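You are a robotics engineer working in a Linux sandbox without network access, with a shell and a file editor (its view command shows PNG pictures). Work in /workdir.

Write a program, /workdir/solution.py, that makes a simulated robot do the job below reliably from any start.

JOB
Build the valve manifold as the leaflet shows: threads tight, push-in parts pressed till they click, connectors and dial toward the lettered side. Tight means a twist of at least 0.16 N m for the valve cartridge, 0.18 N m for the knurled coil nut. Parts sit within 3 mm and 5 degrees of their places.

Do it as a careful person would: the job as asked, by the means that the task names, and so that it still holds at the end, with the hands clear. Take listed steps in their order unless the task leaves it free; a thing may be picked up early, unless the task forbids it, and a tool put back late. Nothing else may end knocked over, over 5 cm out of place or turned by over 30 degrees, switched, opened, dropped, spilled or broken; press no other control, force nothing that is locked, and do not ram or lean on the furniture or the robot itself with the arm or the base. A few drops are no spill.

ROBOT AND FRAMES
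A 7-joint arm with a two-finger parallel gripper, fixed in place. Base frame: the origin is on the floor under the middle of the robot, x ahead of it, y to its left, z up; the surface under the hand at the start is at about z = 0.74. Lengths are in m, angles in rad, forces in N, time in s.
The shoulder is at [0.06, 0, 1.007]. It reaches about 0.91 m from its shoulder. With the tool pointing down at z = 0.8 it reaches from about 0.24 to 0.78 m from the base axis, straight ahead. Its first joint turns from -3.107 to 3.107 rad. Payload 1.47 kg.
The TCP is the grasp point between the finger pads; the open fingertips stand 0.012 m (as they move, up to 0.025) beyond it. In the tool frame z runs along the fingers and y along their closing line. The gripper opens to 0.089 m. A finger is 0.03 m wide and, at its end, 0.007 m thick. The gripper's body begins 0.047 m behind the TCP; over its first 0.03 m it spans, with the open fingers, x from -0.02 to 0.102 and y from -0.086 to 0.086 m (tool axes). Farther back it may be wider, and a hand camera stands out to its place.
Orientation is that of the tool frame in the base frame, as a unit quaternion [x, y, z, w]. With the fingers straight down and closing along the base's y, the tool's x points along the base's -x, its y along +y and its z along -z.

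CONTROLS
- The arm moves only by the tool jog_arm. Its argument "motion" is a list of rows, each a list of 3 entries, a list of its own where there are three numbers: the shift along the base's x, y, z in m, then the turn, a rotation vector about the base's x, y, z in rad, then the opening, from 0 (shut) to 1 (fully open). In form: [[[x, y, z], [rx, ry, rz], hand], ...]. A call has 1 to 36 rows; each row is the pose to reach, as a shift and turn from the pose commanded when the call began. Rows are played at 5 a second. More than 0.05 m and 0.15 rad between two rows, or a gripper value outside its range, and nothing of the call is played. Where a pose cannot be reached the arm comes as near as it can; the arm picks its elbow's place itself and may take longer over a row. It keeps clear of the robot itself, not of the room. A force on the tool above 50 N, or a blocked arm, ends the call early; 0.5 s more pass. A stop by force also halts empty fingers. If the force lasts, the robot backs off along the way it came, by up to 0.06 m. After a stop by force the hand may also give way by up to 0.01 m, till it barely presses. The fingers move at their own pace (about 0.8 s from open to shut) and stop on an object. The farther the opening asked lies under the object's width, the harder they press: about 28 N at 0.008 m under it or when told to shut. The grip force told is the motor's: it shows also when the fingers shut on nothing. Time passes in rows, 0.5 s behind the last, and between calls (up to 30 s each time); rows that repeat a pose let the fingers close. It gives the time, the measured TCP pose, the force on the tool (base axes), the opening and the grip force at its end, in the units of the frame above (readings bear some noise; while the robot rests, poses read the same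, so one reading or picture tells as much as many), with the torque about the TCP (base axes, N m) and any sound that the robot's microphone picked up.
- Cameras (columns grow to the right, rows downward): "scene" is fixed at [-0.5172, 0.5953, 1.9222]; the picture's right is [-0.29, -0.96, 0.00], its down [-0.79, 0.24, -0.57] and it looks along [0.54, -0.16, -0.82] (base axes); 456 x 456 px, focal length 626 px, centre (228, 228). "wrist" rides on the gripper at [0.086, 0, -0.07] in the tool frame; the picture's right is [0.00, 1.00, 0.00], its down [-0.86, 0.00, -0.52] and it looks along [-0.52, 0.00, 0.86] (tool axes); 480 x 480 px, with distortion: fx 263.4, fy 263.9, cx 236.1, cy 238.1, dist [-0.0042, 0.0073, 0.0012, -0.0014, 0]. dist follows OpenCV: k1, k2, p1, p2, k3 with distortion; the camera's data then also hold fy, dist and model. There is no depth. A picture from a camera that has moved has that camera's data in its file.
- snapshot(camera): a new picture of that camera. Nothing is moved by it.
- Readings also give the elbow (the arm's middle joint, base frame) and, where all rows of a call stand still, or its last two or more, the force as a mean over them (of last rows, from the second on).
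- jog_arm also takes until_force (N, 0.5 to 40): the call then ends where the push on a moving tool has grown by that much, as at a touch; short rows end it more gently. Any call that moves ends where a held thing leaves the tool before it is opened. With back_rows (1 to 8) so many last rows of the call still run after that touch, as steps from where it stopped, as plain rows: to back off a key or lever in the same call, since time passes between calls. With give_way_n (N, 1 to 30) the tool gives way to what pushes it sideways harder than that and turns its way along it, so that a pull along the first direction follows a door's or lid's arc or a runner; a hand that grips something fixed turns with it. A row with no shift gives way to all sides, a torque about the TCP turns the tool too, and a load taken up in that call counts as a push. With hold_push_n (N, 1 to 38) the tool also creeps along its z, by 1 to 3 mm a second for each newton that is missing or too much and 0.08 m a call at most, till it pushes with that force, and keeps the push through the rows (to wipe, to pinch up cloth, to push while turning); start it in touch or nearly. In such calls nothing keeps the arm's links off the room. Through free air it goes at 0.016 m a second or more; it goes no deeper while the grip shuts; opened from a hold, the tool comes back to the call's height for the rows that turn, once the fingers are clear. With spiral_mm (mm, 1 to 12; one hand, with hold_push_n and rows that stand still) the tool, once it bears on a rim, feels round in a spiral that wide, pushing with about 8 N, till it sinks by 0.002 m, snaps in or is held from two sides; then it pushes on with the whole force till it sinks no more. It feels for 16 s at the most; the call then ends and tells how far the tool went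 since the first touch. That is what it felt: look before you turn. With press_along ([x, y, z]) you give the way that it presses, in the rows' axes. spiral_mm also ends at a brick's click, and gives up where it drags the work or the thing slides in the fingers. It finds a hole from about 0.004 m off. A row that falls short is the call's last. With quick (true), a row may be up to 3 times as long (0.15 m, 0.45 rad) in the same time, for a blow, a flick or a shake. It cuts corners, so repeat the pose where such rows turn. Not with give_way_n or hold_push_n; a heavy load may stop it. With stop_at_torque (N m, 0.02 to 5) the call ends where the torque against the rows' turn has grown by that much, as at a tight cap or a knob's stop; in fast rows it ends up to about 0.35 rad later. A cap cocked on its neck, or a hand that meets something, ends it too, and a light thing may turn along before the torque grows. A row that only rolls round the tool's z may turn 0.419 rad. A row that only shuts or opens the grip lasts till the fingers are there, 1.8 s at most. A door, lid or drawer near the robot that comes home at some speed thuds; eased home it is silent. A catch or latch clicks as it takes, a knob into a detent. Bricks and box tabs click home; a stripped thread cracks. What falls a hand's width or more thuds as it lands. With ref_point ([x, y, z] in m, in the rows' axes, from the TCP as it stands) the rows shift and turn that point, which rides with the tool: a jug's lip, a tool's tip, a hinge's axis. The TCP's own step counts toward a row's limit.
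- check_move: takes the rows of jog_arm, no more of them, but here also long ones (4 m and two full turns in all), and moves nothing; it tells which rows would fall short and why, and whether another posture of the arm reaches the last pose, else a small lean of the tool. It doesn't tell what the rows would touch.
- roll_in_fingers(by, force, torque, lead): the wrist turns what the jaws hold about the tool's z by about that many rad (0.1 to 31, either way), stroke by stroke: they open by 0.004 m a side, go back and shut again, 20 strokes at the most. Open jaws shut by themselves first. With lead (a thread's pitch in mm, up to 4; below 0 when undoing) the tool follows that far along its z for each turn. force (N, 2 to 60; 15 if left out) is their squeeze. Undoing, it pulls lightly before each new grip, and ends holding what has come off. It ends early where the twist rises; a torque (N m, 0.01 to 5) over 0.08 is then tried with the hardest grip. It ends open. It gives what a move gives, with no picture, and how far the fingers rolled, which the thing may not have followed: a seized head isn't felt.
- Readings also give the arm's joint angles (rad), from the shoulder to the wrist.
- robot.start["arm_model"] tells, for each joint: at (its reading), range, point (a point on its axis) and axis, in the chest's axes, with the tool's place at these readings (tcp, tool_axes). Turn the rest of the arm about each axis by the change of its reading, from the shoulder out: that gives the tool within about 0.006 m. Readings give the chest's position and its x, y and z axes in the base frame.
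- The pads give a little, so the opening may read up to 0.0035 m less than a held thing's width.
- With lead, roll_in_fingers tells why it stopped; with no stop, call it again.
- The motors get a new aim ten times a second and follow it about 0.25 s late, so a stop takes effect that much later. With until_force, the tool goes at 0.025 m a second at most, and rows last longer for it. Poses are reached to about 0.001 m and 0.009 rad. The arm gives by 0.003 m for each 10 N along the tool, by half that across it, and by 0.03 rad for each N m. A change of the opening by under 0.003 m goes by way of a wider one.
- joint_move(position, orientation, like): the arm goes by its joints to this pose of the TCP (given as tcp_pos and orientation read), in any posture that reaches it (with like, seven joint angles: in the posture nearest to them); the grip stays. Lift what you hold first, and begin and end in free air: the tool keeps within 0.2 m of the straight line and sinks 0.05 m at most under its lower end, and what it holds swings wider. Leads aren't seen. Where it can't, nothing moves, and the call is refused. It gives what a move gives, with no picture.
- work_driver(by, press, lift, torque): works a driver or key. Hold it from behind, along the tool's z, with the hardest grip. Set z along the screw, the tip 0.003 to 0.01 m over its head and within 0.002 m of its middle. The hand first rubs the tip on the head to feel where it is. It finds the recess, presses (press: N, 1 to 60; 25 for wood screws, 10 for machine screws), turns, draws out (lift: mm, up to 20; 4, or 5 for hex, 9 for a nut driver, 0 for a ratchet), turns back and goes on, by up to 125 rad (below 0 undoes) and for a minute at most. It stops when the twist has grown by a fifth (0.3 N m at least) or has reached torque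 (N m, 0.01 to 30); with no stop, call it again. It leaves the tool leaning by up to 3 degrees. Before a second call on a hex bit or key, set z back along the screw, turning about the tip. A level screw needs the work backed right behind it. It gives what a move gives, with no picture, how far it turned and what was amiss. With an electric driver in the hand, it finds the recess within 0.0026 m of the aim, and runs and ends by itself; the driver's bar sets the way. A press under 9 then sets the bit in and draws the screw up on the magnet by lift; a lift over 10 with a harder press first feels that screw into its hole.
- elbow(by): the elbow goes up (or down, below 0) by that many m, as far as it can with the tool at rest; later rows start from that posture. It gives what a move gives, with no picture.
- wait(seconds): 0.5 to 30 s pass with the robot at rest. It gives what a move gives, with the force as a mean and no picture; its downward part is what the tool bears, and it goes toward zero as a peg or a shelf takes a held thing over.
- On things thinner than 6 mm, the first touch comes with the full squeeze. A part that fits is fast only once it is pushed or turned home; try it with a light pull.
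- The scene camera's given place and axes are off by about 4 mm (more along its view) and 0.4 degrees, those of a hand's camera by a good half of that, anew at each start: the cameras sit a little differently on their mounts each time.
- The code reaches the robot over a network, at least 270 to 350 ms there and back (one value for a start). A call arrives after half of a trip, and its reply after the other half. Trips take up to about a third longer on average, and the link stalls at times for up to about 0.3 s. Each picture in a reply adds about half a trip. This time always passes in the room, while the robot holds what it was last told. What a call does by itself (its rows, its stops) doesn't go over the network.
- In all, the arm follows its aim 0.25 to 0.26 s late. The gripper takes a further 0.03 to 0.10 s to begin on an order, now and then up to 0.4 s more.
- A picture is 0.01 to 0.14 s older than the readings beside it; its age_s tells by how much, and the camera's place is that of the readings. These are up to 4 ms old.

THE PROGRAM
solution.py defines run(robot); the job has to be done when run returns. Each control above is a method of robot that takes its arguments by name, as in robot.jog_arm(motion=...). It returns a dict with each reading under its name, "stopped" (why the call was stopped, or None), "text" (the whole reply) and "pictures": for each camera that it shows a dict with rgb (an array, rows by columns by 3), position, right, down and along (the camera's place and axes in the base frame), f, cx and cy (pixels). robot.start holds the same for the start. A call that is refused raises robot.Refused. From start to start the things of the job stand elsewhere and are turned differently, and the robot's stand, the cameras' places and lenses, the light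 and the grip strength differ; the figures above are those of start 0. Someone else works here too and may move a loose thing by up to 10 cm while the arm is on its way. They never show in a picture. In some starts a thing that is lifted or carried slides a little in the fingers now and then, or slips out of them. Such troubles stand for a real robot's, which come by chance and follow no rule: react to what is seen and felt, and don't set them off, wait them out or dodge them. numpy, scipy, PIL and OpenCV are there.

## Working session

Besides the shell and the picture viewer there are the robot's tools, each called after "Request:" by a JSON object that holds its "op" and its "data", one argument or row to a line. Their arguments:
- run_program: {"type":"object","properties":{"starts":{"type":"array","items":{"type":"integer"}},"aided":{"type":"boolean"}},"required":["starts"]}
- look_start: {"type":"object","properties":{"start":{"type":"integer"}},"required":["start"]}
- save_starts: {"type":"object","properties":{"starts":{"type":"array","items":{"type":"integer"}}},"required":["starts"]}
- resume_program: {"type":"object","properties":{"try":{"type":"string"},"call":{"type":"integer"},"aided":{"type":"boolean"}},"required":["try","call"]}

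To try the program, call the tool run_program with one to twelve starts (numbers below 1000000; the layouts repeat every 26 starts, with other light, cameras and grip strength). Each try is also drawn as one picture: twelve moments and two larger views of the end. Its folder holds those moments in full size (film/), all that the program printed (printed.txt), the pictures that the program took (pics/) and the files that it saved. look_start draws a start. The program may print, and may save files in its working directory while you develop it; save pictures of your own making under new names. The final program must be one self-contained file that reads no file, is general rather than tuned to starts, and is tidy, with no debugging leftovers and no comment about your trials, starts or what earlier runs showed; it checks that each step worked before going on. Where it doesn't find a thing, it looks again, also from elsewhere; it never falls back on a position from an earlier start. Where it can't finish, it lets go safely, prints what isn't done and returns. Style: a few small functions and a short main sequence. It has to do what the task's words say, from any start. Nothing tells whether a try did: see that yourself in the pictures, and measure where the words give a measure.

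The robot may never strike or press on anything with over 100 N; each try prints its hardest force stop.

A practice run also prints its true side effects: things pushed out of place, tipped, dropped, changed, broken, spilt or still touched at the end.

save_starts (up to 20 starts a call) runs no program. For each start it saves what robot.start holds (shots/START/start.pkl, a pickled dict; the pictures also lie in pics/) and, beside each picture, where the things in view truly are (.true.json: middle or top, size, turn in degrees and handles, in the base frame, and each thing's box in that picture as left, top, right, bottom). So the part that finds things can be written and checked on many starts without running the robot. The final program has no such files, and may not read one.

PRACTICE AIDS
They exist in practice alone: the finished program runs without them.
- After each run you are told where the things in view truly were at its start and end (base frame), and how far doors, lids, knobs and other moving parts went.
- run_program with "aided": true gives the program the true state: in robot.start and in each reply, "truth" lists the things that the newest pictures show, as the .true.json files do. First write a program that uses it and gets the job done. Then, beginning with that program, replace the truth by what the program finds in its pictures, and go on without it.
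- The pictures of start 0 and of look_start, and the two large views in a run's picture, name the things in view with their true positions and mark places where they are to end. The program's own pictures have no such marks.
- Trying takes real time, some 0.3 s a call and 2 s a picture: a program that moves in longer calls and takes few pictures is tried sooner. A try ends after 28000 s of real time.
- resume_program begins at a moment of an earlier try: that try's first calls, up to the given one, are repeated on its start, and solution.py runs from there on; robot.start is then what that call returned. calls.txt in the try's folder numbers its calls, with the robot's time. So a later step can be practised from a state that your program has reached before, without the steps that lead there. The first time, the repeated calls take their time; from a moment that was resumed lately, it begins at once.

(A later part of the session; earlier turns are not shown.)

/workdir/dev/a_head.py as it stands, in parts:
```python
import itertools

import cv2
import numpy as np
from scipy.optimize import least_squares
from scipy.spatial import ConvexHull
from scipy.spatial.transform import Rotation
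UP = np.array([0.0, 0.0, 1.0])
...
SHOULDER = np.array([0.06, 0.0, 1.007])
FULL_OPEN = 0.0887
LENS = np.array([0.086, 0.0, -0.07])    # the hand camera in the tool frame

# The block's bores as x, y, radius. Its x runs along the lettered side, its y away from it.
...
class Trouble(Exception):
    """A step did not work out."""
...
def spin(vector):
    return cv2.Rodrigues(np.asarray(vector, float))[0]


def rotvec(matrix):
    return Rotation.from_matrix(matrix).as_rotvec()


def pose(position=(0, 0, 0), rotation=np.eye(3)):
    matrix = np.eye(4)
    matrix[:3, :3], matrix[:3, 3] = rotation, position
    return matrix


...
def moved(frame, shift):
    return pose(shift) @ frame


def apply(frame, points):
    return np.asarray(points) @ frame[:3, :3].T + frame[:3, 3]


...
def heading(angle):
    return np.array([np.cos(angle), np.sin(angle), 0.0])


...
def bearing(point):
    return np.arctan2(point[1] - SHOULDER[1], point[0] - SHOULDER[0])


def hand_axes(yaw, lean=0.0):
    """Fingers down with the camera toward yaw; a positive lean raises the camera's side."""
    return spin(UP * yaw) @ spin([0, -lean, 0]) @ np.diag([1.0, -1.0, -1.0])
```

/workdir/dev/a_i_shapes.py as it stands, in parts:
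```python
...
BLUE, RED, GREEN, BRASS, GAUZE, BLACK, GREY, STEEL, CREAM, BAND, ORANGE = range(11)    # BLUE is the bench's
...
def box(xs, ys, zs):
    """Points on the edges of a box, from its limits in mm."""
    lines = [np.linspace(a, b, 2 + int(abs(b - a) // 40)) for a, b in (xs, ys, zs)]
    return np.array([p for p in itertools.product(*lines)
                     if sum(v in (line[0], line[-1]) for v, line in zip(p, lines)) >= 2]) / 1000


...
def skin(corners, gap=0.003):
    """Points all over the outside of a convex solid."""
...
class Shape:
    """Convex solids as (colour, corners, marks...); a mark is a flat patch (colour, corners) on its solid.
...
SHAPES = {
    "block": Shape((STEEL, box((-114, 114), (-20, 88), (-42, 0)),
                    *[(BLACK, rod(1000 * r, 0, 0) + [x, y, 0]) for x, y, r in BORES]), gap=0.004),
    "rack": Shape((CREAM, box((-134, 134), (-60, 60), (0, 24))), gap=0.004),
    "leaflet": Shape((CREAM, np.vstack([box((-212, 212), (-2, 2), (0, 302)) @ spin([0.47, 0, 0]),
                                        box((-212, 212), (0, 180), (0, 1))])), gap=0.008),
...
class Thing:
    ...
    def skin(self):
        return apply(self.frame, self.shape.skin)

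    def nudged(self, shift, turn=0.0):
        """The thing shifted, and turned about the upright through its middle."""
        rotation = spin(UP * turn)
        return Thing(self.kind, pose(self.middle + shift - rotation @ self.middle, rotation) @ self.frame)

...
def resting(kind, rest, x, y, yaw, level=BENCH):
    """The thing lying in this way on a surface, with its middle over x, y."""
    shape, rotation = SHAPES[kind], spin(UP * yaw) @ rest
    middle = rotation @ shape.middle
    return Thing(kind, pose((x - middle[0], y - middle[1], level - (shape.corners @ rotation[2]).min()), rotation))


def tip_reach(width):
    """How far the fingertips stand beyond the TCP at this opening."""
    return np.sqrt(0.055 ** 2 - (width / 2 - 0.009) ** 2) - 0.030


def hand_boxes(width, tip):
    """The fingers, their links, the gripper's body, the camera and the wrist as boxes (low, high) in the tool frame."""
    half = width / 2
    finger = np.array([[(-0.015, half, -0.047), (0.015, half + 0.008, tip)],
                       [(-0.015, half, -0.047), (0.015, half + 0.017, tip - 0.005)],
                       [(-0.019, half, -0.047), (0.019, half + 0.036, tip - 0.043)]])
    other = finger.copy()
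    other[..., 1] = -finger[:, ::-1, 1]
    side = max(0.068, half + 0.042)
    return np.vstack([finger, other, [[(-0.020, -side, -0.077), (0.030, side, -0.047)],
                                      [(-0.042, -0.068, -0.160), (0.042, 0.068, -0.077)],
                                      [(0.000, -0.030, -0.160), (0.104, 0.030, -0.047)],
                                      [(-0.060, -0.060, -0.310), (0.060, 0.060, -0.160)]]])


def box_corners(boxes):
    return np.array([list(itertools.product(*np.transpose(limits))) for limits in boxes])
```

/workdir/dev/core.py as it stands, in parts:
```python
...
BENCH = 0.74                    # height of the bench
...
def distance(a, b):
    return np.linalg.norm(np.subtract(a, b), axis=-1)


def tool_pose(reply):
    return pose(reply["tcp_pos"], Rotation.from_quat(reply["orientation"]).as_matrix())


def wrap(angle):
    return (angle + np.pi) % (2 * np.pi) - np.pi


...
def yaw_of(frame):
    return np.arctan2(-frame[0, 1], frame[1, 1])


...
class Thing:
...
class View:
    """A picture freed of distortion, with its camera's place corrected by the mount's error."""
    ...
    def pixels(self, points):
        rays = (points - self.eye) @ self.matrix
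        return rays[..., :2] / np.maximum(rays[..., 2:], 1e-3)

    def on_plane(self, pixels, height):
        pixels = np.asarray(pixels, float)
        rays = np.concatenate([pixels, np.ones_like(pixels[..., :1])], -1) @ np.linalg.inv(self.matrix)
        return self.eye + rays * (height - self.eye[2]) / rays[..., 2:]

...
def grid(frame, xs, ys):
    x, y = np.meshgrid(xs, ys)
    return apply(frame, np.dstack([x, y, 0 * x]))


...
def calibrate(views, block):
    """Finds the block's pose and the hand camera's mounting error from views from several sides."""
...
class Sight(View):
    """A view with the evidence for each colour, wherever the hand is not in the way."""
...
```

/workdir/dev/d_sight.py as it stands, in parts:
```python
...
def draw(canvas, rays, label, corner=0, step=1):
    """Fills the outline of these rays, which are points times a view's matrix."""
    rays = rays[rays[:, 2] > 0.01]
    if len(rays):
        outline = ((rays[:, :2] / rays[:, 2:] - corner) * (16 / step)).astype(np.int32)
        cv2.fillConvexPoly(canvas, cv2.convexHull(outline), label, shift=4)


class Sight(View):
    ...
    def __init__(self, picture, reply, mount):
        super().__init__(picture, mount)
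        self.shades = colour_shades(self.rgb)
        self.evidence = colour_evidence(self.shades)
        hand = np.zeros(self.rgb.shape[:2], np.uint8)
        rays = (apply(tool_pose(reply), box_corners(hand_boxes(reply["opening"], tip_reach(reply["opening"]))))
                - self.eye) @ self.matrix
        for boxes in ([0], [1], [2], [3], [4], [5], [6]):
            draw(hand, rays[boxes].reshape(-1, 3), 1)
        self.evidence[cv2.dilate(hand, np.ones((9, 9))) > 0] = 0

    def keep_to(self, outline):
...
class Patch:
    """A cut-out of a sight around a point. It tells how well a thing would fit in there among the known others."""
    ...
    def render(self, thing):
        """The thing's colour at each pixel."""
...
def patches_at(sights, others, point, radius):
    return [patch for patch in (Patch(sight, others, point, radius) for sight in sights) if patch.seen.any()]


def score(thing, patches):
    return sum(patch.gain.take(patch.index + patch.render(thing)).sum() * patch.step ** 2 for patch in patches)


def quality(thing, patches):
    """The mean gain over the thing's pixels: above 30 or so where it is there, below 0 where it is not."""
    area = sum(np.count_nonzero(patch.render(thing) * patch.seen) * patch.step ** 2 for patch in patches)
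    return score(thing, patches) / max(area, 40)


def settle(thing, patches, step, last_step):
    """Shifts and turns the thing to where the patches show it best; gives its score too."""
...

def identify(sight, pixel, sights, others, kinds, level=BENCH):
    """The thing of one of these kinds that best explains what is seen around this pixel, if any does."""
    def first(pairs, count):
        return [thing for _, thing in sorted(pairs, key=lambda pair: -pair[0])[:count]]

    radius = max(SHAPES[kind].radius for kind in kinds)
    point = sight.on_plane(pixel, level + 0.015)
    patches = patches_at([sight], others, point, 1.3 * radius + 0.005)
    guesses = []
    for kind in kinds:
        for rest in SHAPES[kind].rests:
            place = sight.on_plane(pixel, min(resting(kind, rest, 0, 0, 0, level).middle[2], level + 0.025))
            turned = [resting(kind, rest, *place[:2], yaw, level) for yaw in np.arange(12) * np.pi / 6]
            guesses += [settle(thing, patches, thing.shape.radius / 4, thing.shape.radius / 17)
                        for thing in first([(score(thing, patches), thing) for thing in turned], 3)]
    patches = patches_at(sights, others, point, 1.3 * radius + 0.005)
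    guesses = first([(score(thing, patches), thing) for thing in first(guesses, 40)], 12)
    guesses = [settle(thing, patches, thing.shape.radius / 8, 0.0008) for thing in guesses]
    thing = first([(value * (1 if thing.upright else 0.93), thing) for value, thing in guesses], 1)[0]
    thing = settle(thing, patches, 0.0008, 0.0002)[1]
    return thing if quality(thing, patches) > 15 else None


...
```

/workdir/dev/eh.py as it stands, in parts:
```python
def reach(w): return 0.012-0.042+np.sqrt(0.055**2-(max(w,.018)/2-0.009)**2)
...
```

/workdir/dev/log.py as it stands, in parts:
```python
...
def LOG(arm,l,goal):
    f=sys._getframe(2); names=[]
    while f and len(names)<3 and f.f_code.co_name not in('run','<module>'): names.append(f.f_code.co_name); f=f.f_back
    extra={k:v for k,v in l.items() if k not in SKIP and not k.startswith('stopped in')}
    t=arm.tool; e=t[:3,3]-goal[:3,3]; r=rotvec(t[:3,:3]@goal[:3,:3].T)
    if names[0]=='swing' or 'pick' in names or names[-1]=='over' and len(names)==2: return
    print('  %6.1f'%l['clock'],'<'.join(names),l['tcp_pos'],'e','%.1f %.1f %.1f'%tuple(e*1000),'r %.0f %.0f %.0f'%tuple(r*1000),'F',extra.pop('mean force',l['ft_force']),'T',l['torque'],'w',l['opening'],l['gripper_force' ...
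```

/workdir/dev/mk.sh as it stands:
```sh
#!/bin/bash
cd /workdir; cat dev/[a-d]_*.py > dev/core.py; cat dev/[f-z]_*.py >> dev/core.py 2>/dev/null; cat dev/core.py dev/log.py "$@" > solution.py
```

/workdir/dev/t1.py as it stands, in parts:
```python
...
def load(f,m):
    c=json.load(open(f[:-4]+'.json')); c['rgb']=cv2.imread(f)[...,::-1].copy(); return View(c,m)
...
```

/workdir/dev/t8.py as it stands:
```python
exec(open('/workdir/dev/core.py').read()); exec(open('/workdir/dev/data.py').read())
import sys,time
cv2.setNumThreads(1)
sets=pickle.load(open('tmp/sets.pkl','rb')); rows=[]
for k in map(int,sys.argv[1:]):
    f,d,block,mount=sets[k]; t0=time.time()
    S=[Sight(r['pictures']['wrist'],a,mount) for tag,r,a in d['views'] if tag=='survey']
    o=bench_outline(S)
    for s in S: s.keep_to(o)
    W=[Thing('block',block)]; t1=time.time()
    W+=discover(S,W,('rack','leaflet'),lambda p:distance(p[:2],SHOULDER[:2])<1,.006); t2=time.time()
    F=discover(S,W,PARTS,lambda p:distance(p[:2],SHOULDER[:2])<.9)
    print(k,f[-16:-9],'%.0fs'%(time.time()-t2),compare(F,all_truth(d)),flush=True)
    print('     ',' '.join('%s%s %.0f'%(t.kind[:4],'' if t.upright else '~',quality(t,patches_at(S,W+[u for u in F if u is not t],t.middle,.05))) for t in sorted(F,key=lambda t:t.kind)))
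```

View /workdir/tmp/a.png

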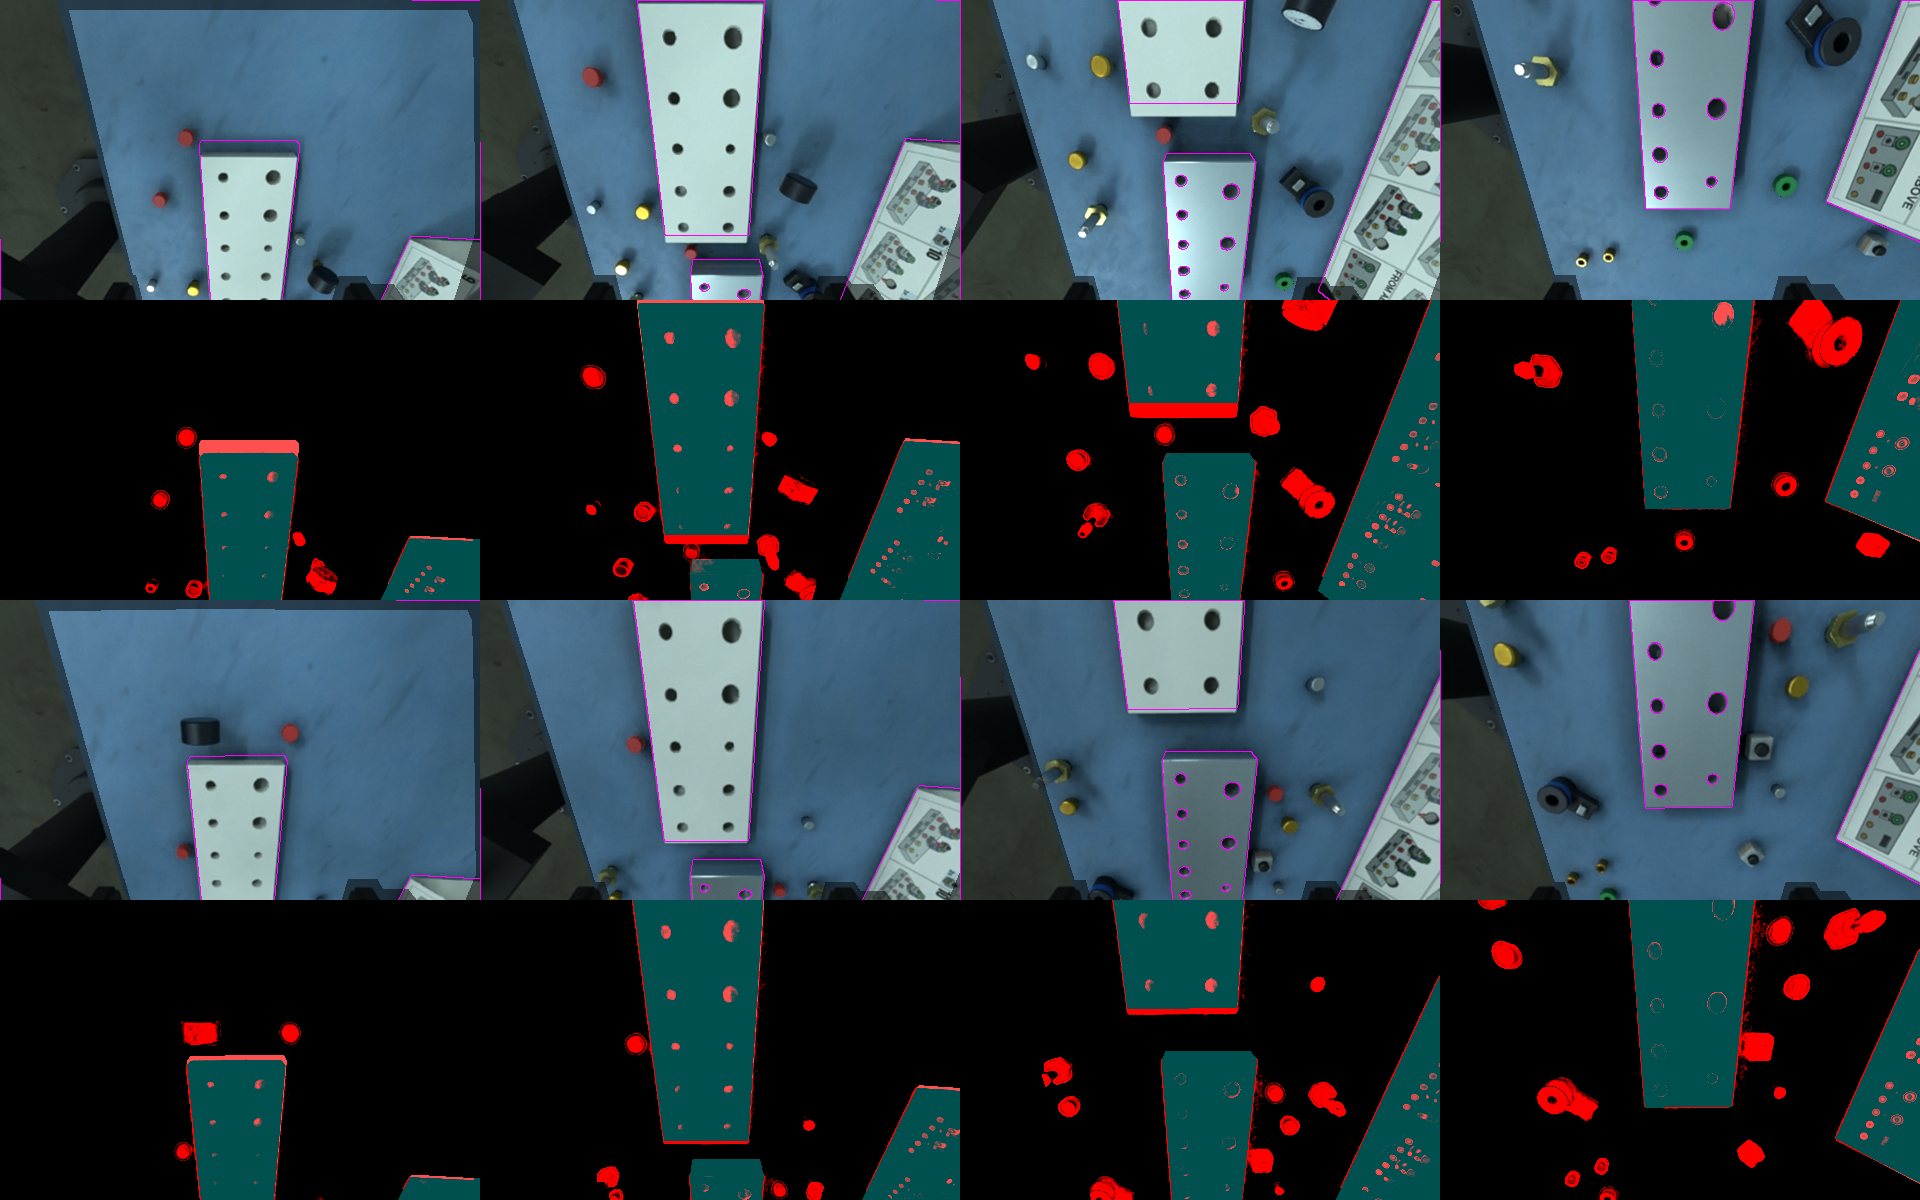

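```bash
cd /workdir; python - <<'E'
s=open('dev/a_i_shapes.py').read()
s=s.replace("Shape((CREAM, box((-134, 134), (-60, 60), (0, 24))), gap=0.004)","Shape((GREY, box((-134, 134), (-60, 60), (0, 24)), (CREAM, box((-134, 134), (-60, 60), (24, 24)))),\n                  gap=0.004)")
open('dev/a_i_shapes.py','w').write(s)
s=open('dev/d_sight.py').read()
a=s.index('def identify'); 
s=s[:a]+'''def refit(thing, sights, others, step=0.002):
    """The thing where these sights show it best, or None if they do not show it about there."""
    patches = patches_at(sights, others, thing.middle, thing.shape.radius + 2 * step)
    thing = settle(thing, patches, step, 0.0002)[1]
    return thing if quality(thing, patches) > 22 else None


def identify(sight, pixel, sights, others, kinds, level=BENCH):
    """The thing of one of these kinds that best explains what is seen around this pixel, if any does."""
    def first(pairs, count):
        return sorted(pairs, key=lambda pair: -pair[0])[:count]

    point, radius = sight.on_plane(pixel, level + 0.015), 1.3 * max(SHAPES[kind].radius for kind in kinds) + 0.005
    patches, guesses = patches_at([sight], others, point, radius), []
    for kind in kinds:
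        for rest in SHAPES[kind].rests:
            place = sight.on_plane(pixel, min(resting(kind, rest, 0, 0, 0, level).middle[2], level + 0.025))
            thing = resting(kind, rest, *place[:2], 0, level)
            turned = [thing.nudged(0, yaw) for yaw in np.arange(12) * np.pi / 6]
            guesses += first([(score(thing, patches), thing) for thing in turned], 2)
    guesses = [settle(thing, patches, thing.shape.radius / 5, thing.shape.radius / 11)
               for _, thing in first(guesses, 30)]
    patches = patches_at(sights, others, point, radius)
    guesses = [settle(thing, patches, thing.shape.radius / 8, 0.001)
               for _, thing in first([(score(thing, patches), thing) for _, thing in guesses], 8)]
    _, thing = max(guesses, key=lambda guess: guess[0] * (1 if guess[1].upright else 0.95))
    return refit(thing, sights, others, thing.shape.radius / 12)


def blobs(sight, known, least):
    """The spots of some least area on the bench that no known thing accounts for, as (pixels, middle pixel)."""
    patch = Patch(sight, known)
    pitch = (sight.eye[2] - BENCH) / sight.lens[0, 0]
    strange = (patch.gain > 35).any(2) & (cv2.dilate(patch.covered.astype(np.uint8), np.ones((5, 5))) == 0)
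    strange = cv2.morphologyEx(strange.astype(np.uint8), cv2.MORPH_CLOSE, np.ones((3, 3)))
    strange = cv2.morphologyEx(strange, cv2.MORPH_OPEN, np.ones((1 + round(0.004 / pitch),) * 2))
    _, _, stats, middles = cv2.connectedComponentsWithStats(strange)
    return [(area, pixel) for area, pixel in zip(stats[1:, cv2.CC_STAT_AREA], middles[1:]) if area * pitch ** 2 > least]


def discover(sights, known, kinds, wanted, least=6e-5):
    """The things of these kinds that account for the blobs at wanted places, from the largest blob down."""
    found, tried = [], []
    for _ in range(3):
        spots = [(area, sight, pixel) for sight in sights for area, pixel in blobs(sight, known + found, least)]
        count = len(found)
        for _, sight, pixel in sorted(spots, key=lambda spot: -spot[0]):
            point = sight.on_plane(pixel, BENCH + 0.015)
            taken = any(distance(sight.pixels(thing.skin()), pixel).min() < 6 for thing in found[count:])
            if wanted(point) and not taken and all(distance(point, old) > 0.008 for old in tried):
                tried.append(point)
                found += filter(None, [identify(sight, pixel, sights, known + found, kinds)])
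        if len(found) == count:
            break
    for _ in range(len(found)):
        thing = found.pop(0)
        found += filter(None, [refit(thing, sights, known + found)])
    return found

'''
open('dev/d_sight.py','w').write(s)
E
dev/mk.sh; export OMP_NUM_THREADS=1 OPENBLAS_NUM_THREADS=1; sed -i '$d' dev/t8.py; python dev/t8.py 0 1 2 3 4 5 > tmp/o1 & python dev/t8.py 6 7 8 9 10 11 > tmp/o2; wait; cat tmp/o1 tmp/o2
```

```text
0 _start1 12s n=19/16 err 1.2 max 3.3 off coil 3.3; yaw coil 5; off coil 2.4; yaw cartridge -13; EXTRA gauge [0.309 0.64  0.773] up=True; EXTRA stopper [0.061 0.555 0.752] up=True; EXTRA cartridge [0.677 0.486 0.751] up=False
1 start11 19s n=18/16 err 1.6 max 3.2 WRONG coil/0 as coil/180; off poppet 2.6; off poppet 3.2; off nut 2.1; off bung 2.0; off bung 2.0; EXTRA gauge [0.177 0.334 0.773] up=True; EXTRA stopper [0.091 0.396 0.752] up=True
2 start13 18s n=18/16 err 1.8 max 4.6 yaw coil 5; off coil 3.8; off coil 2.3; off connector 2.1; off stopper 4.6; EXTRA gauge [0.462 0.557 0.773] up=True; EXTRA stopper [0.414 0.504 0.752] up=True
3 start15 18s n=18/16 err 1.6 max 3.1 off coil 2.4; off coil 2.5; off poppet 2.7; off poppet 3.1; EXTRA gauge [0.352 0.469 0.75 ] up=False; EXTRA stopper [0.402 0.483 0.749] up=False
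4 start17 19s n=18/16 err 1.4 max 2.4 off coil 2.4; off poppet 2.4; EXTRA gauge [0.259 0.396 0.773] up=True; EXTRA stopper [0.274 0.646 0.752] up=True
5 start18 17s n=18/16 err 1.2 max 2.8 off coil 2.8; off cartridge 2.0; yaw connector -87; EXTRA gauge [0.551 0.533 0.773] up=True; EXTRA stopper [0.364 0.461 0.752] up=True
6 _start2 12s n=18/16 err 1.1 max 2.3 off coil 2.3; yaw connector -87; EXTRA gauge [0.553 0.432 0.773] up=True; EXTRA stopper [0.365 0.505 0.752] up=True
7 start21 17s n=18/17 err 1.3 max 2.7 off strainer 2.7; off poppet 2.4; yaw connector -86; EXTRA gauge [0.222 0.593 0.773] up=True
8 start24 18s n=18/16 err 1.9 max 4.3 off coil 2.2; off coil 4.3; yaw cartridge 10; off cartridge 2.1; off nut 2.0; off nut 2.6; EXTRA gauge [0.183 0.643 0.75 ] up=False; EXTRA stopper [0.23  0.525 0.752] up=True
9 _start4 18s n=18/16 err 1.6 max 3.3 off coil 2.3; off strainer 2.1; off poppet 3.3; EXTRA connector [0.411 0.483 0.758] up=True; EXTRA stopper [0.614 0.139 0.752] up=True
10 _start7 20s n=18/16 err 1.0 max 2.2 off coil 2.2; EXTRA gauge [0.083 0.651 0.773] up=True; EXTRA stopper [0.481 0.472 0.752] up=True
11 _start9 18s n=18/17 err 0.8 max 1.3 WRONG stopper/90 as stopper/0; EXTRA gauge [0.046 0.452 0.773] up=True
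```

```bash
cd /workdir; cat > dev/t11.py <<'E'
exec(open('/workdir/dev/core.py').read()); exec(open('/workdir/dev/data.py').read())
sets=pickle.load(open('tmp/sets.pkl','rb'))
E={}
for f,d,block,mount in sets:
  for mode in ('cal','all'):
    V=[View(r['pictures']['wrist']) for t,r,_ in d['views'] if t=='cal' or mode=='all' and t in('first','survey')]
    b,m,e=calibrate(V,block); 
    if mode=='all': print(f[-16:-9],(mount*1000).round(1),(m*1000).round(1),round(e,2),np.degrees(yaw_of(b)).round(2))
    for tag,r,a in d['views']:
        if tag not in('close','cal'): continue
        s=Sight(r['pictures']['wrist'],a,m); ths=[t for t in map(true_thing,r['truth']) if t]
        for t in ths:
            px=s.pixels(t.middle)
            if distance(t.middle,s.eye)<.27 and 120<px[0]<360 and 40<px[1]<250:
                q=refit(t,[s],[u for u in ths if u is not t]+[Thing('block',b)])
                if q: E.setdefault((t.kind,mode),[]).append(np.r_[(q.middle-t.middle)@tool_pose(a)[:3,:2]*1000,np.degrees(wrap(yaw_of(q.frame)-yaw_of(t.frame)))])
                else: print('lost',t.kind)
for k in sorted(E): x=np.array(E[k]); print(k,len(x),x.mean(0).round(1),x.std(0).round(1),np.abs(x).max(0).round(1))
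E
python dev/t11.py
```

```text
_start1 [-0.7  0.5 -3.   1.2 -2.2 -4.4] [-0.9  0.2 -3.1  0.1 -1.6 -4.2] 0.15 -44.99
start11 [ -0.8  -1.    0.7 -10.2   0.1   3.1] [-1.6 -0.1  0.8 -6.7  3.8  1. ] 0.14 -44.98
start13 [ 0.9 -0.1 -1.9 -1.6  0.4 -1.4] [ 1.3  0.3 -1.9 -0.2 -1.4  0.1] 0.18 -90.01
start15 [ 0.7  0.2 -6.1 -2.6  3.5 -0.9] [ 0.6  0.7 -6.2 -0.5  4.1 -0.7] 0.15 -90.04
start17 [ 1.3  0.3  0.5 -2.4  3.1 -3.9] [ 1.1  0.6  0.4 -1.1  3.1 -1.4] 0.14 -45.0
start18 [-1.8 -0.1  0.8 -3.8  2.6 -2.1] [-1.8  0.1  0.8 -3.2  2.6 -2. ] 0.15 -90.0
_start2 [ 2.8  1.3  0.8 -2.2  3.7 -1.2] [ 2.3  1.7  0.9 -0.5  5.5 -1.4] 0.15 -90.04
start21 [ 0.6  0.1 -3.1 -1.6 -3.   2.2] [-0.3  0.1 -3.1 -1.7  0.8  2. ] 0.18 -45.13
start24 [-0.5 -0.   2.5 -6.5  0.7  4.8] [-0.9  0.7  2.6 -3.6  2.9  1.1] 0.16 -45.11
_start4 [-0.2 -0.7  1.3 -5.5 -0.2 -1.3] [-0.6 -0.3  1.8 -3.   1.8 -1.3] 0.2 -89.96
_start7 [ 0.8 -0.5  5.9 -4.7 -3.2 -0.1] [ 0.3 -0.1  5.9 -3.4 -0.8 -1.4] 0.17 -44.94
_start9 [ 1.9 -2.8 -1.   0.3  3.2 -0.4] [ 1.6 -2.9 -1.  -0.4  4.4  0.6] 0.16 -44.98
('bung', 'all') 9 [-0.2  0.2 11.6] [0.6 0.4 9.2] [ 0.9  0.6 31.1]
('bung', 'cal') 9 [-0.   0.2 15.5] [ 0.6  0.5 14.7] [ 1.1  0.8 37.9]
('cartridge', 'all') 3 [0.1 0.2 2. ] [0.6 0.9 1.9] [0.9 1.5 3.9]
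('cartridge', 'cal') 3 [0.2 0.1 0.9] [0.5 0.6 0.7] [0.9 1.  1.7]
('coil', 'all') 5 [-1.1  0.2  0.2] [0.9 0.4 0.8] [2.5 0.7 1.6]
('coil', 'cal') 5 [-0.9 -0.   0.2] [0.9 0.3 1.3] [2.4 0.5 2.1]
('connector', 'all') 6 [-0.5  0.   0.1] [0.3 0.8 0.6] [1.  1.1 0.8]
('connector', 'cal') 6 [-0.5 -0.1  0.3] [0.2 0.7 0.6] [0.8 0.9 0.8]
('nut', 'all') 10 [ 0.  -0.1  5.7] [ 0.4  0.5 11.7] [ 0.7  1.  24.4]
('nut', 'cal') 10 [ 0.  -0.   7.2] [0.3 0.4 9.5] [ 0.7  0.8 21.6]
('poppet', 'all') 9 [-0.4 -0.2  2. ] [ 1.1  0.5 16.7] [ 2.4  1.5 33.2]
('poppet', 'cal') 9 [-0.3 -0.2  0.6] [ 1.1  0.6 16.9] [ 2.4  1.5 29.9]
('stopper', 'all') 6 [-0.1 -0.1 18.1] [0.3 0.6 8. ] [ 0.5  1.1 28.9]
('stopper', 'cal') 6 [-0.1 -0.1  1.4] [ 0.3  0.7 11.8] [ 0.6  1.1 20.3]
('strainer', 'all') 3 [ 0.6 -0.8  8.2] [ 0.3  0.7 19.1] [ 0.9  1.4 35.3]
('strainer', 'cal') 3 [ 0.8 -0.4 12.9] [ 0.6  1.  12.3] [ 1.5  1.1 28.2]
```

```bash
cd /workdir; python - <<'E'
s=open('dev/a_i_shapes.py').read()
a=s.index('def hand_boxes'); b=s.index('def box_corners')
s=s[:a]+'''def hand_boxes(width, play=0.0):
    """Fingers, links, body, camera and wrist as boxes (low, high) in the tool frame; the fingers may open by play."""
    inner, outer, tip = width / 2, width / 2 + play, tip_reach(width)
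    finger = np.array([[(-0.015, inner, -0.047), (0.015, outer + 0.008, tip)],
                       [(-0.015, inner, -0.047), (0.015, outer + 0.016, tip - 0.005)],
                       [(-0.019, inner, -0.047), (0.019, outer + 0.036, tip - 0.043)]])
    other = finger.copy()
    other[..., 1] = -finger[:, ::-1, 1]
    side = max(0.068, outer + 0.042)
    return np.vstack([finger, other, [[(-0.020, -side, -0.077), (0.030, side, -0.047)],
                                      [(-0.042, -0.068, -0.160), (0.042, 0.068, -0.077)],
                                      [(0.000, -0.030, -0.160), (0.104, 0.030, -0.044)],
                                      [(-0.060, -0.060, -0.310), (0.060, 0.060, -0.160)]]])


'''+s[b:]
open('dev/a_i_shapes.py','w').write(s)
s=open('dev/d_sight.py').read()
s=s.replace('''        rays = (apply(tool_pose(reply), box_corners(hand_boxes(reply["opening"], tip_reach(reply["opening"]))))
                - self.eye) @ self.matrix
        for boxes in ([0], [1], [2], [3], [4], [5], [6]):
            draw(hand, rays[boxes].reshape(-1, 3), 1)
        self.evidence[cv2.dilate(hand, np.ones((9, 9))) > 0] = 0
''','''        for corners in apply(tool_pose(reply), box_corners(hand_boxes(reply["opening"])[:7])):
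            draw(hand, (corners - self.eye) @ self.matrix, 1)
        self.evidence[cv2.dilate(hand, np.ones((7, 7))) > 0] = 0
''')
a=s.index('def blobs'); 
s=s[:a]+'''def blobs(sight, known, least, support):
    """The spots of some least area on the support that no known thing accounts for, as (pixels, middle pixel)."""
    patch, taken = Patch(sight, known), Patch(sight, [thing for thing in known if thing is not support]).covered
    if support:
        taken |= patch.render(support) == 0
    pitch = (sight.eye[2] - BENCH) / sight.lens[0, 0]
    strange = (patch.gain > 35).any(2) & (cv2.dilate(taken.astype(np.uint8), np.ones((5, 5))) == 0)
    strange = cv2.morphologyEx(strange.astype(np.uint8), cv2.MORPH_CLOSE, np.ones((3, 3)))
    strange = cv2.morphologyEx(strange, cv2.MORPH_OPEN, np.ones((1 + round(0.004 / pitch),) * 2))
    _, _, stats, middles = cv2.connectedComponentsWithStats(strange)
    return [(area, pixel) for area, pixel in zip(stats[1:, cv2.CC_STAT_AREA], middles[1:]) if area * pitch ** 2 > least]


def discover(sights, known, kinds, around, within, least=6e-5, support=None):
    """The things of these kinds that account for the blobs near a place, on the bench or on a support."""
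    found, tried, level = [], [], support.skin()[:, 2].max() if support else BENCH
    for _ in range(3):
        spots = [(*blob, sight) for sight in sights for blob in blobs(sight, known + found, least, support)]
        count = len(found)
        for _, pixel, sight in sorted(spots, key=lambda spot: -spot[0]):
            point = sight.on_plane(pixel, level + 0.015)
            taken = any(distance(sight.pixels(thing.skin()), pixel).min() < 6 for thing in found[count:])
            if distance(point[:2], around[:2]) < within and not taken and all(distance(point, p) > 0.008 for p in tried):
                tried.append(point)
                found += filter(None, [identify(sight, pixel, sights, known + found, kinds, level)])
        if len(found) == count:
            break
    for _ in range(len(found)):
        thing = found.pop(0)
        found += filter(None, [refit(thing, sights, known + found)])
    return found

'''
s=s.replace("def identify(sight, pixel, sights, others, kinds, level=BENCH):","def identify(sight, pixel, sights, others, kinds, level):")
open('dev/d_sight.py','w').write(s)
s=open('dev/a_head.py').read()
s=s.replace('''def hand_axes(''','''def reach_of(point):
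    return distance(point[:2], SHOULDER[:2])


def hand_axes(''')
s=s.replace("LENS = np.array([0.086, 0.0, -0.07])    # the hand camera in the tool frame\n","HIGH = 0.93                     # height of the TCP on its way from place to place\n")
open('dev/a_head.py','w').write(s)
E
cat > dev/b_arm.py <<'E'

# ---------------------------------------------------------------- arm

class Arm:
    """Moves the tool by absolute poses and keeps the latest readings."""

    def __init__(self, robot):
        self.robot, self.model = robot, robot.start["arm_model"]
        self.chest = np.array(robot.start["chest position"])
        self.reply, self.aim = robot.start, tool_pose(robot.start)
        self.width = FULL_OPEN      # the opening asked for
        self.load = 0.0             # the width of what is held

    @property
    def tool(self):
        return tool_pose(self.reply)

    def chain(self, angles):
        """The tool's pose and the joints' points and axes at these joint angles."""
        frame, points, axes = pose(self.chest), [], []
        for point, axis, turn in zip(self.model["point"], self.model["axis"], angles - self.model["at"]):
            points.append(apply(frame, point))
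            axes.append(frame[:3, :3] @ axis)
            rotation = spin(np.multiply(axis, turn))
            frame = frame @ pose(point - rotation @ point, rotation)
        tool = frame @ pose(self.model["tcp"], np.transpose(self.model["tool_axes"]))
        return tool, np.array(points), np.array(axes)

    def posture(self, goal):
        """Joint angles for this pose with the elbow up, or None if it is not in easy reach."""
        wrist = apply(goal, (0, 0, -0.247))
        if not 0.17 < reach_of(wrist) < 0.78:
            return None
        toward = bearing(wrist)
        angles = np.array([toward, 0.4, 0, 1.8, 0, 0.9, wrap(toward - yaw_of(goal) + np.pi)])
        free = [0, 1, 3, 4, 5, 6]
        for _ in range(25):
            tool, points, axes = self.chain(angles)
            error = np.r_[goal[:3, 3] - tool[:3, 3], cv2.Rodrigues(goal[:3, :3] @ tool[:3, :3].T)[0].ravel()]
            if np.abs(error).max() < 1e-3:
                angles[6] = wrap(angles[6])
                low, high = np.transpose(self.model["range"])
                easy = np.all((angles > low + 0.15) & (angles < high - 0.15)) and 0.42 < angles[3] < 2.9
                return angles if easy and abs(angles[5]) > 0.2 else None
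            jacobian = np.vstack([np.cross(axes, tool[:3, 3] - points).T, axes.T])[:, free]
            step = np.linalg.solve(jacobian.T @ jacobian + 1e-4 * np.eye(6), jacobian.T @ error)
            angles[free] += step * min(1, 0.4 / np.abs(step).max())
        return None

    def note(self, reply, goal=None):
        """Takes in a move's reply; the goal is given where the move was to end there."""
        short = reply["stopped"] or any("out of reach" in key for key in reply)
        self.reply = reply
        self.aim = self.tool if short or goal is None else goal
        LOG(self, reply, goal)
        if self.load and (reply["opening"] < self.load - 0.004 or "left" in (reply["stopped"] or "")):
            self.load = 0.0
            raise Trouble("the part slipped out of the fingers")
        return reply

    def jog(self, goal=None, step=0.04, rest=0, **feel):
        """Goes straight to the goal in rows of this step, then rests for some rows."""
        goal = self.aim if goal is None else goal
        shift, turn = goal[:3, 3] - self.aim[:3, 3], rotvec(goal[:3, :3] @ self.aim[:3, :3].T)
        count = int(np.clip(np.ceil(max(np.linalg.norm(shift) / step, np.linalg.norm(turn) / 0.13)), 1, 36 - rest))
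        shares = np.minimum(np.arange(1, count + rest + 1) / count, 1)
        rows = [[(shift * s).tolist(), (turn * s).tolist(), self.width / FULL_OPEN] for s in shares]
        reply = self.note(self.robot.jog_arm(motion=rows, **feel), None if "hold_push_n" in feel else goal)
        if not feel and (reply["stopped"] or distance(self.tool[:3, 3], goal[:3, 3]) > 0.015):
            raise Trouble("a move fell short")
        return reply

    def grip(self, width):
        self.width, self.load = min(width, FULL_OPEN), 0.0
        return self.jog()["opening"]

    def rise(self, by, step=0.04):
        self.jog(moved(self.aim, UP * by), step)

    def settle_at(self, goal):
        """Goes to the goal and takes out what is left of the error."""
        self.jog(goal, 0.02, rest=2)
        error = goal[:3, 3] - self.tool[:3, 3]
        if np.linalg.norm(error) > 0.0007:
            self.jog(moved(self.aim, error), rest=1)

    def feel_down(self, by, force=5.0):
        """Goes down by so much or till it touches; tells how much of the way was left."""
        level = self.tool[2, 3] - by
        self.jog(moved(self.aim, -UP * by), 0.004, until_force=force)
        return self.tool[2, 3] - level

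    def swing(self, goal):
        """Goes to a high goal by the joints, which also brings the elbow back up; a long way is taken in stages."""
        start, end = np.array(self.reply["joint angles"]), self.posture(goal)
        if end is None:
            raise Trouble("a place is out of reach")
        count = int(np.abs((end - start)[[0, 4, 5]] / (0.9, 0.7, 0.7)).max()) + 1
        for angles in np.linspace(start, end, count + 1)[1:]:
            stage = goal if np.allclose(angles, end) else lifted(self.chain(angles)[0])
            quaternion = Rotation.from_matrix(stage[:3, :3]).as_quat()
            self.note(self.robot.joint_move(position=stage[:3, 3].tolist(), orientation=quaternion.tolist(),
                                            like=angles.tolist()), stage)

    def travel(self, goal):
        """Goes up, in toward the robot, round, out and down to the goal."""
        for stage in (lifted(self.aim), drawn_in(self.aim)):
            if distance(stage[:3, 3], self.aim[:3, 3]) > 0.004:
                self.jog(stage)
        self.swing(drawn_in(goal))
        for stage in (lifted(goal), goal):
            if distance(stage[:3, 3], self.aim[:3, 3]) > 0.001:
                self.jog(stage)


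def lifted(tool):
    """The pose raised to where the hand and its load pass over everything on the bench."""
    return moved(tool, UP * max(0.0, HIGH + 0.04 * np.hypot(*tool[:2, 2]) - tool[2, 3]))


def drawn_in(tool):
    """The lifted pose, drawn in so far that the hand passes in front of the leaflet."""
    return moved(lifted(tool), -heading(bearing(tool[:3, 3])) * max(0.0, reach_of(tool[:3, 3]) - 0.6))

E
cat > dev/f_plan.py <<'E'

# ---------------------------------------------------------------- planning grasps

ROUND = np.array([heading(turn) for turn in np.arange(24) * np.pi / 12])
ALONG_X, ALONG_Y, ALONG_Z, FLATS = ROUND[::12], ROUND[6::12], np.array([UP, -UP]), ROUND[2::4]

# Where a part can be held: the two ends of the line that the pads meet, the width (all in mm) and the
# directions in which the fingers can close. A part is fitted by its first grip.
GRIPS = {
    "strainer": [((0, 0, 4), (0, 0, 18), 16.4, ROUND)],
    "poppet": [((0, 0, 7), (0, 0, 22), 13.6, ROUND)],
    "cartridge": [((0, 0, 17), (0, 0, 29), 26, FLATS), ((0, 0, 33), (0, 0, 58), 14, ROUND),
                  ((-3, 0, 0), (3, 0, 76), 76, ALONG_Z)],
    "bung": [((0, 0, 10), (0, 0, 24), 20.8, ROUND)],
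    "stopper": [((0, 0, 9), (0, 0, 23), 18.8, ROUND)],
    "coil": [((0, 0, 18), (0, 0, 40), 38, ROUND)],
    "nut": [((0, 0, 1), (0, 0, 15), 28, ROUND)],
    "connector": [((0, 0, 6), (0, 0, 26), 26, ALONG_Y), ((0, 0, 6), (0, 0, 26), 26, ALONG_X)],
    "gauge": [((-10, 0, 44), (10, 0, 44), 43, ALONG_Y), ((0, 0, 34), (0, 0, 58), 21, ALONG_X)],
}
LEANS = (0, 0.2, -0.2, 0.4, -0.44, -0.52, -0.6, 0.6, 0.8, 0.97, 1.05, 1.13)

Plan = namedtuple("Plan", "thing grasp width play goal")


def grasps(thing, step=None):
    """Ways to hold the thing, the best first, as (tool pose, width); for a step, those by which it can be fitted."""
    options = []
    for rank, (start, end, width, closings) in enumerate(GRIPS[thing.kind][:1 if step else None]):
        line, width = apply(thing.frame, np.linspace(start, end, 15) / 1000), width / 1000
        middle = line.mean(0)
        if step:
            offsets = [0] if step.torque else [0, 3, -3, 6, -6, 9, -9], [(start[2] + end[2]) / 2 - step.tips]
        else:
            offsets = np.arange(-9, 10, 3), np.arange(-3, 20, 1.5)
        across, depth = np.reshape(np.meshgrid(*offsets), (2, -1, 1)) / 1000
        for closing in closings @ thing.frame[:3, :3].T:
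            yaw = np.arctan2(closing[0], -closing[1])
            for lean in LEANS[:1 if step else None] if abs(closing[2]) < 0.17 else ():
                axes = hand_axes(yaw, lean)
                x, _, z = ((line - middle) @ axes).T
                holds = (np.clip((depth - z) / 0.005, 0, 1) * (np.abs(across + x) < 0.014)).mean(1)
                costs = (rank + abs(lean) + 0.1 * abs(wrap(yaw - bearing(middle))) + 60 * np.abs(across[:, 0])
                         + 10 * depth[:, 0] - 3 * holds)
                places = middle - np.hstack([across, 0 * depth, tip_reach(width) - depth]) @ axes.T
                options += [(cost, place, axes, width) for cost, place, hold in zip(costs, places, holds) if hold > 0.3]
    return ((pose(place, axes), width) for _, place, axes, width in sorted(options, key=lambda option: option[0]))


class Planner:
    """Finds poses in which the hand is in reach and clear of the bench and of these things."""

    def __init__(self, arm, things):
        self.arm, self.reached = arm, {}
        self.points = np.vstack([thing.skin() for thing in things])

    def clear(self, tool, boxes, points=None):
        local = ((self.points if points is None else points) - tool[:3, 3]) @ tool[:3, :3]
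        local = local[np.abs(local).max(1) < 0.31]
        local = local[((local > boxes[:, 0].min(0)) & (local < boxes[:, 1].max(0))).all(1)]
        return not any(((local > low) & (local < high)).all(1).any() for low, high in boxes)

    def in_reach(self, tool):
        """Whether the arm can travel to this pose."""
        key = tuple(np.round(tool[:3] / (0.05, 0.05, 0.05, 0.015)).ravel())
        if key not in self.reached:
            stages = [tool, lifted(tool), drawn_in(tool)]
            postures = list(itertools.takewhile(lambda angles: angles is not None, map(self.arm.posture, stages)))
            boxes = hand_boxes(0.04) + [[-0.01], [0.01]]
            self.reached[key] = (len(postures) == 3 and np.abs(np.diff(postures, axis=0)[:, 4::2]).max() < 0.7
                                 and reach_of(apply(stages[2], (0, 0, -0.25))) < 0.66
                                 and all(self.clear(stage, boxes) for stage in np.linspace(*stages[1:], 4)))
        return self.reached[key]

    def move(self, thing, goals, step=None, plays=(0.006, 0.003)):
        """A plan to bring the thing to one of these poses, with as much play round the fingers as can be had."""
        shifts, own = np.array(goals) @ np.linalg.inv(thing.frame), thing.skin()
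        for play in plays:
            hopeless, margin = set(), np.array([[-1, 0, 0], [1, 0, 0]]) * play * 0.6
            for grasp, width in grasps(thing, step):
                key = (width, *grasp[:3, :3].round(2).ravel())
                if key in hopeless:
                    continue
                boxes = hand_boxes(width + 0.003, play) + margin
                corners, tools = box_corners(boxes - margin).reshape(-1, 3), shifts @ grasp
                lowest = (tools[:, 2, :3] @ corners.T).min(1) + tools[:, 2, 3]
                fair = np.flatnonzero((np.abs(tools[:, 2, 1]) < 0.05) & (tools[:, 2, 2] < -0.4) & (lowest > BENCH + 0.0015))
                if not len(fair) or apply(grasp, corners)[:, 2].min() < BENCH + 0.0015:
                    continue
                if self.in_reach(grasp) and self.clear(grasp, boxes, own) and self.clear(grasp, boxes):
                    for index in fair:
                        if self.clear(tools[index], boxes) and self.in_reach(tools[index]):
                            return Plan(thing, grasp, width, play, goals[index])
                    hopeless.add(key)
        return None

    def free_spots(self, outline, near, radius):
        """Roomy places well inside the bench and in easy reach, the best first."""
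        span = np.arange(-0.6, 0.6, 0.02)
        spots = grid(pose(SHOULDER * [1, 1, 0]), span, span).reshape(-1, 3)[:, :2]
        edges = ConvexHull(outline[:, :2]).equations
        spots = spots[((spots @ edges[:, :2].T + edges[:, 2]).max(1) < -0.07)
                      & (np.abs(distance(spots, SHOULDER[:2]) - 0.47) < 0.13)]
        room = cKDTree(self.points[:, :2]).query(spots)[0] - radius
        chosen = []
        for index in np.argsort(0.05 * distance(spots, near[:2]) - np.minimum(room, 0.08)):
            if room[index] > 0.02 and all(distance(spots[index], spot) > 0.07 for spot in chosen):
                chosen.append(spots[index])
        return chosen[:14]

    def rearrange(self, thing, outline):
        """A plan to stand the thing up at a free spot, or else to lay it down where that can be done next."""
        def standing(spots):
            return [resting(thing.kind, np.eye(3), *spot, yaw).frame for spot in spots for yaw in TURNS[::2]]

        spots = self.free_spots(outline, thing.middle, thing.shape.radius)
        plan = self.move(thing, standing(spots)) if spots else None
        inverted = thing.frame[2, 2] < -0.9
        rest = thing.shape.rests[-1 if thing.kind == "coil" else 1] if inverted else thing.frame[:3, :3]
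        for spot, yaw in itertools.product(() if plan or thing.upright else spots, TURNS[::2]):
            bed = resting(thing.kind, rest, *spot, yaw)
            if self.move(bed, standing([spot]), plays=[0.009]):
                rolls = [bed.frame[:3, :3] @ spin(UP * turn) for turn in TURNS[:None if inverted else 1]]
                if plan := self.move(thing, [resting(thing.kind, roll, *spot, 0).frame for roll in rolls]):
                    break
        return plan

    def look_pose(self, point, turn):
        """A pose from which the hand camera has a close view of the point, turned so far from facing outward."""
        outward = bearing(point)
        for away, lean in itertools.product((0.11, 0.15, 0.2), (0, 0.25, 0.5, 0.75, -0.25)):
            axes = spin(heading(outward - np.pi / 2) * lean) @ hand_axes(outward + turn)
            tool = pose(point - away * axes[:, 2], axes)
            if self.in_reach(tool) and self.clear(tool, hand_boxes(FULL_OPEN) + [[-0.015], [0.015]]):
                return tool
        return None

E
python - <<'E'
s=open('/workdir/dev/f_plan.py').read()
s=s.replace("ROUND = np.array([heading(turn) for turn in np.arange(24) * np.pi / 12])","TURNS = np.arange(24) * np.pi / 12\nROUND = np.array([heading(turn) for turn in TURNS])")
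open('/workdir/dev/f_plan.py','w').write(s)
s=open('/workdir/dev/a_head.py').read()
s=s.replace("import itertools\n","import itertools\nimport re\nfrom collections import namedtuple\n").replace("import ConvexHull","import ConvexHull, cKDTree")
open('/workdir/dev/a_head.py','w').write(s)
E
```

```text
(no output)
```

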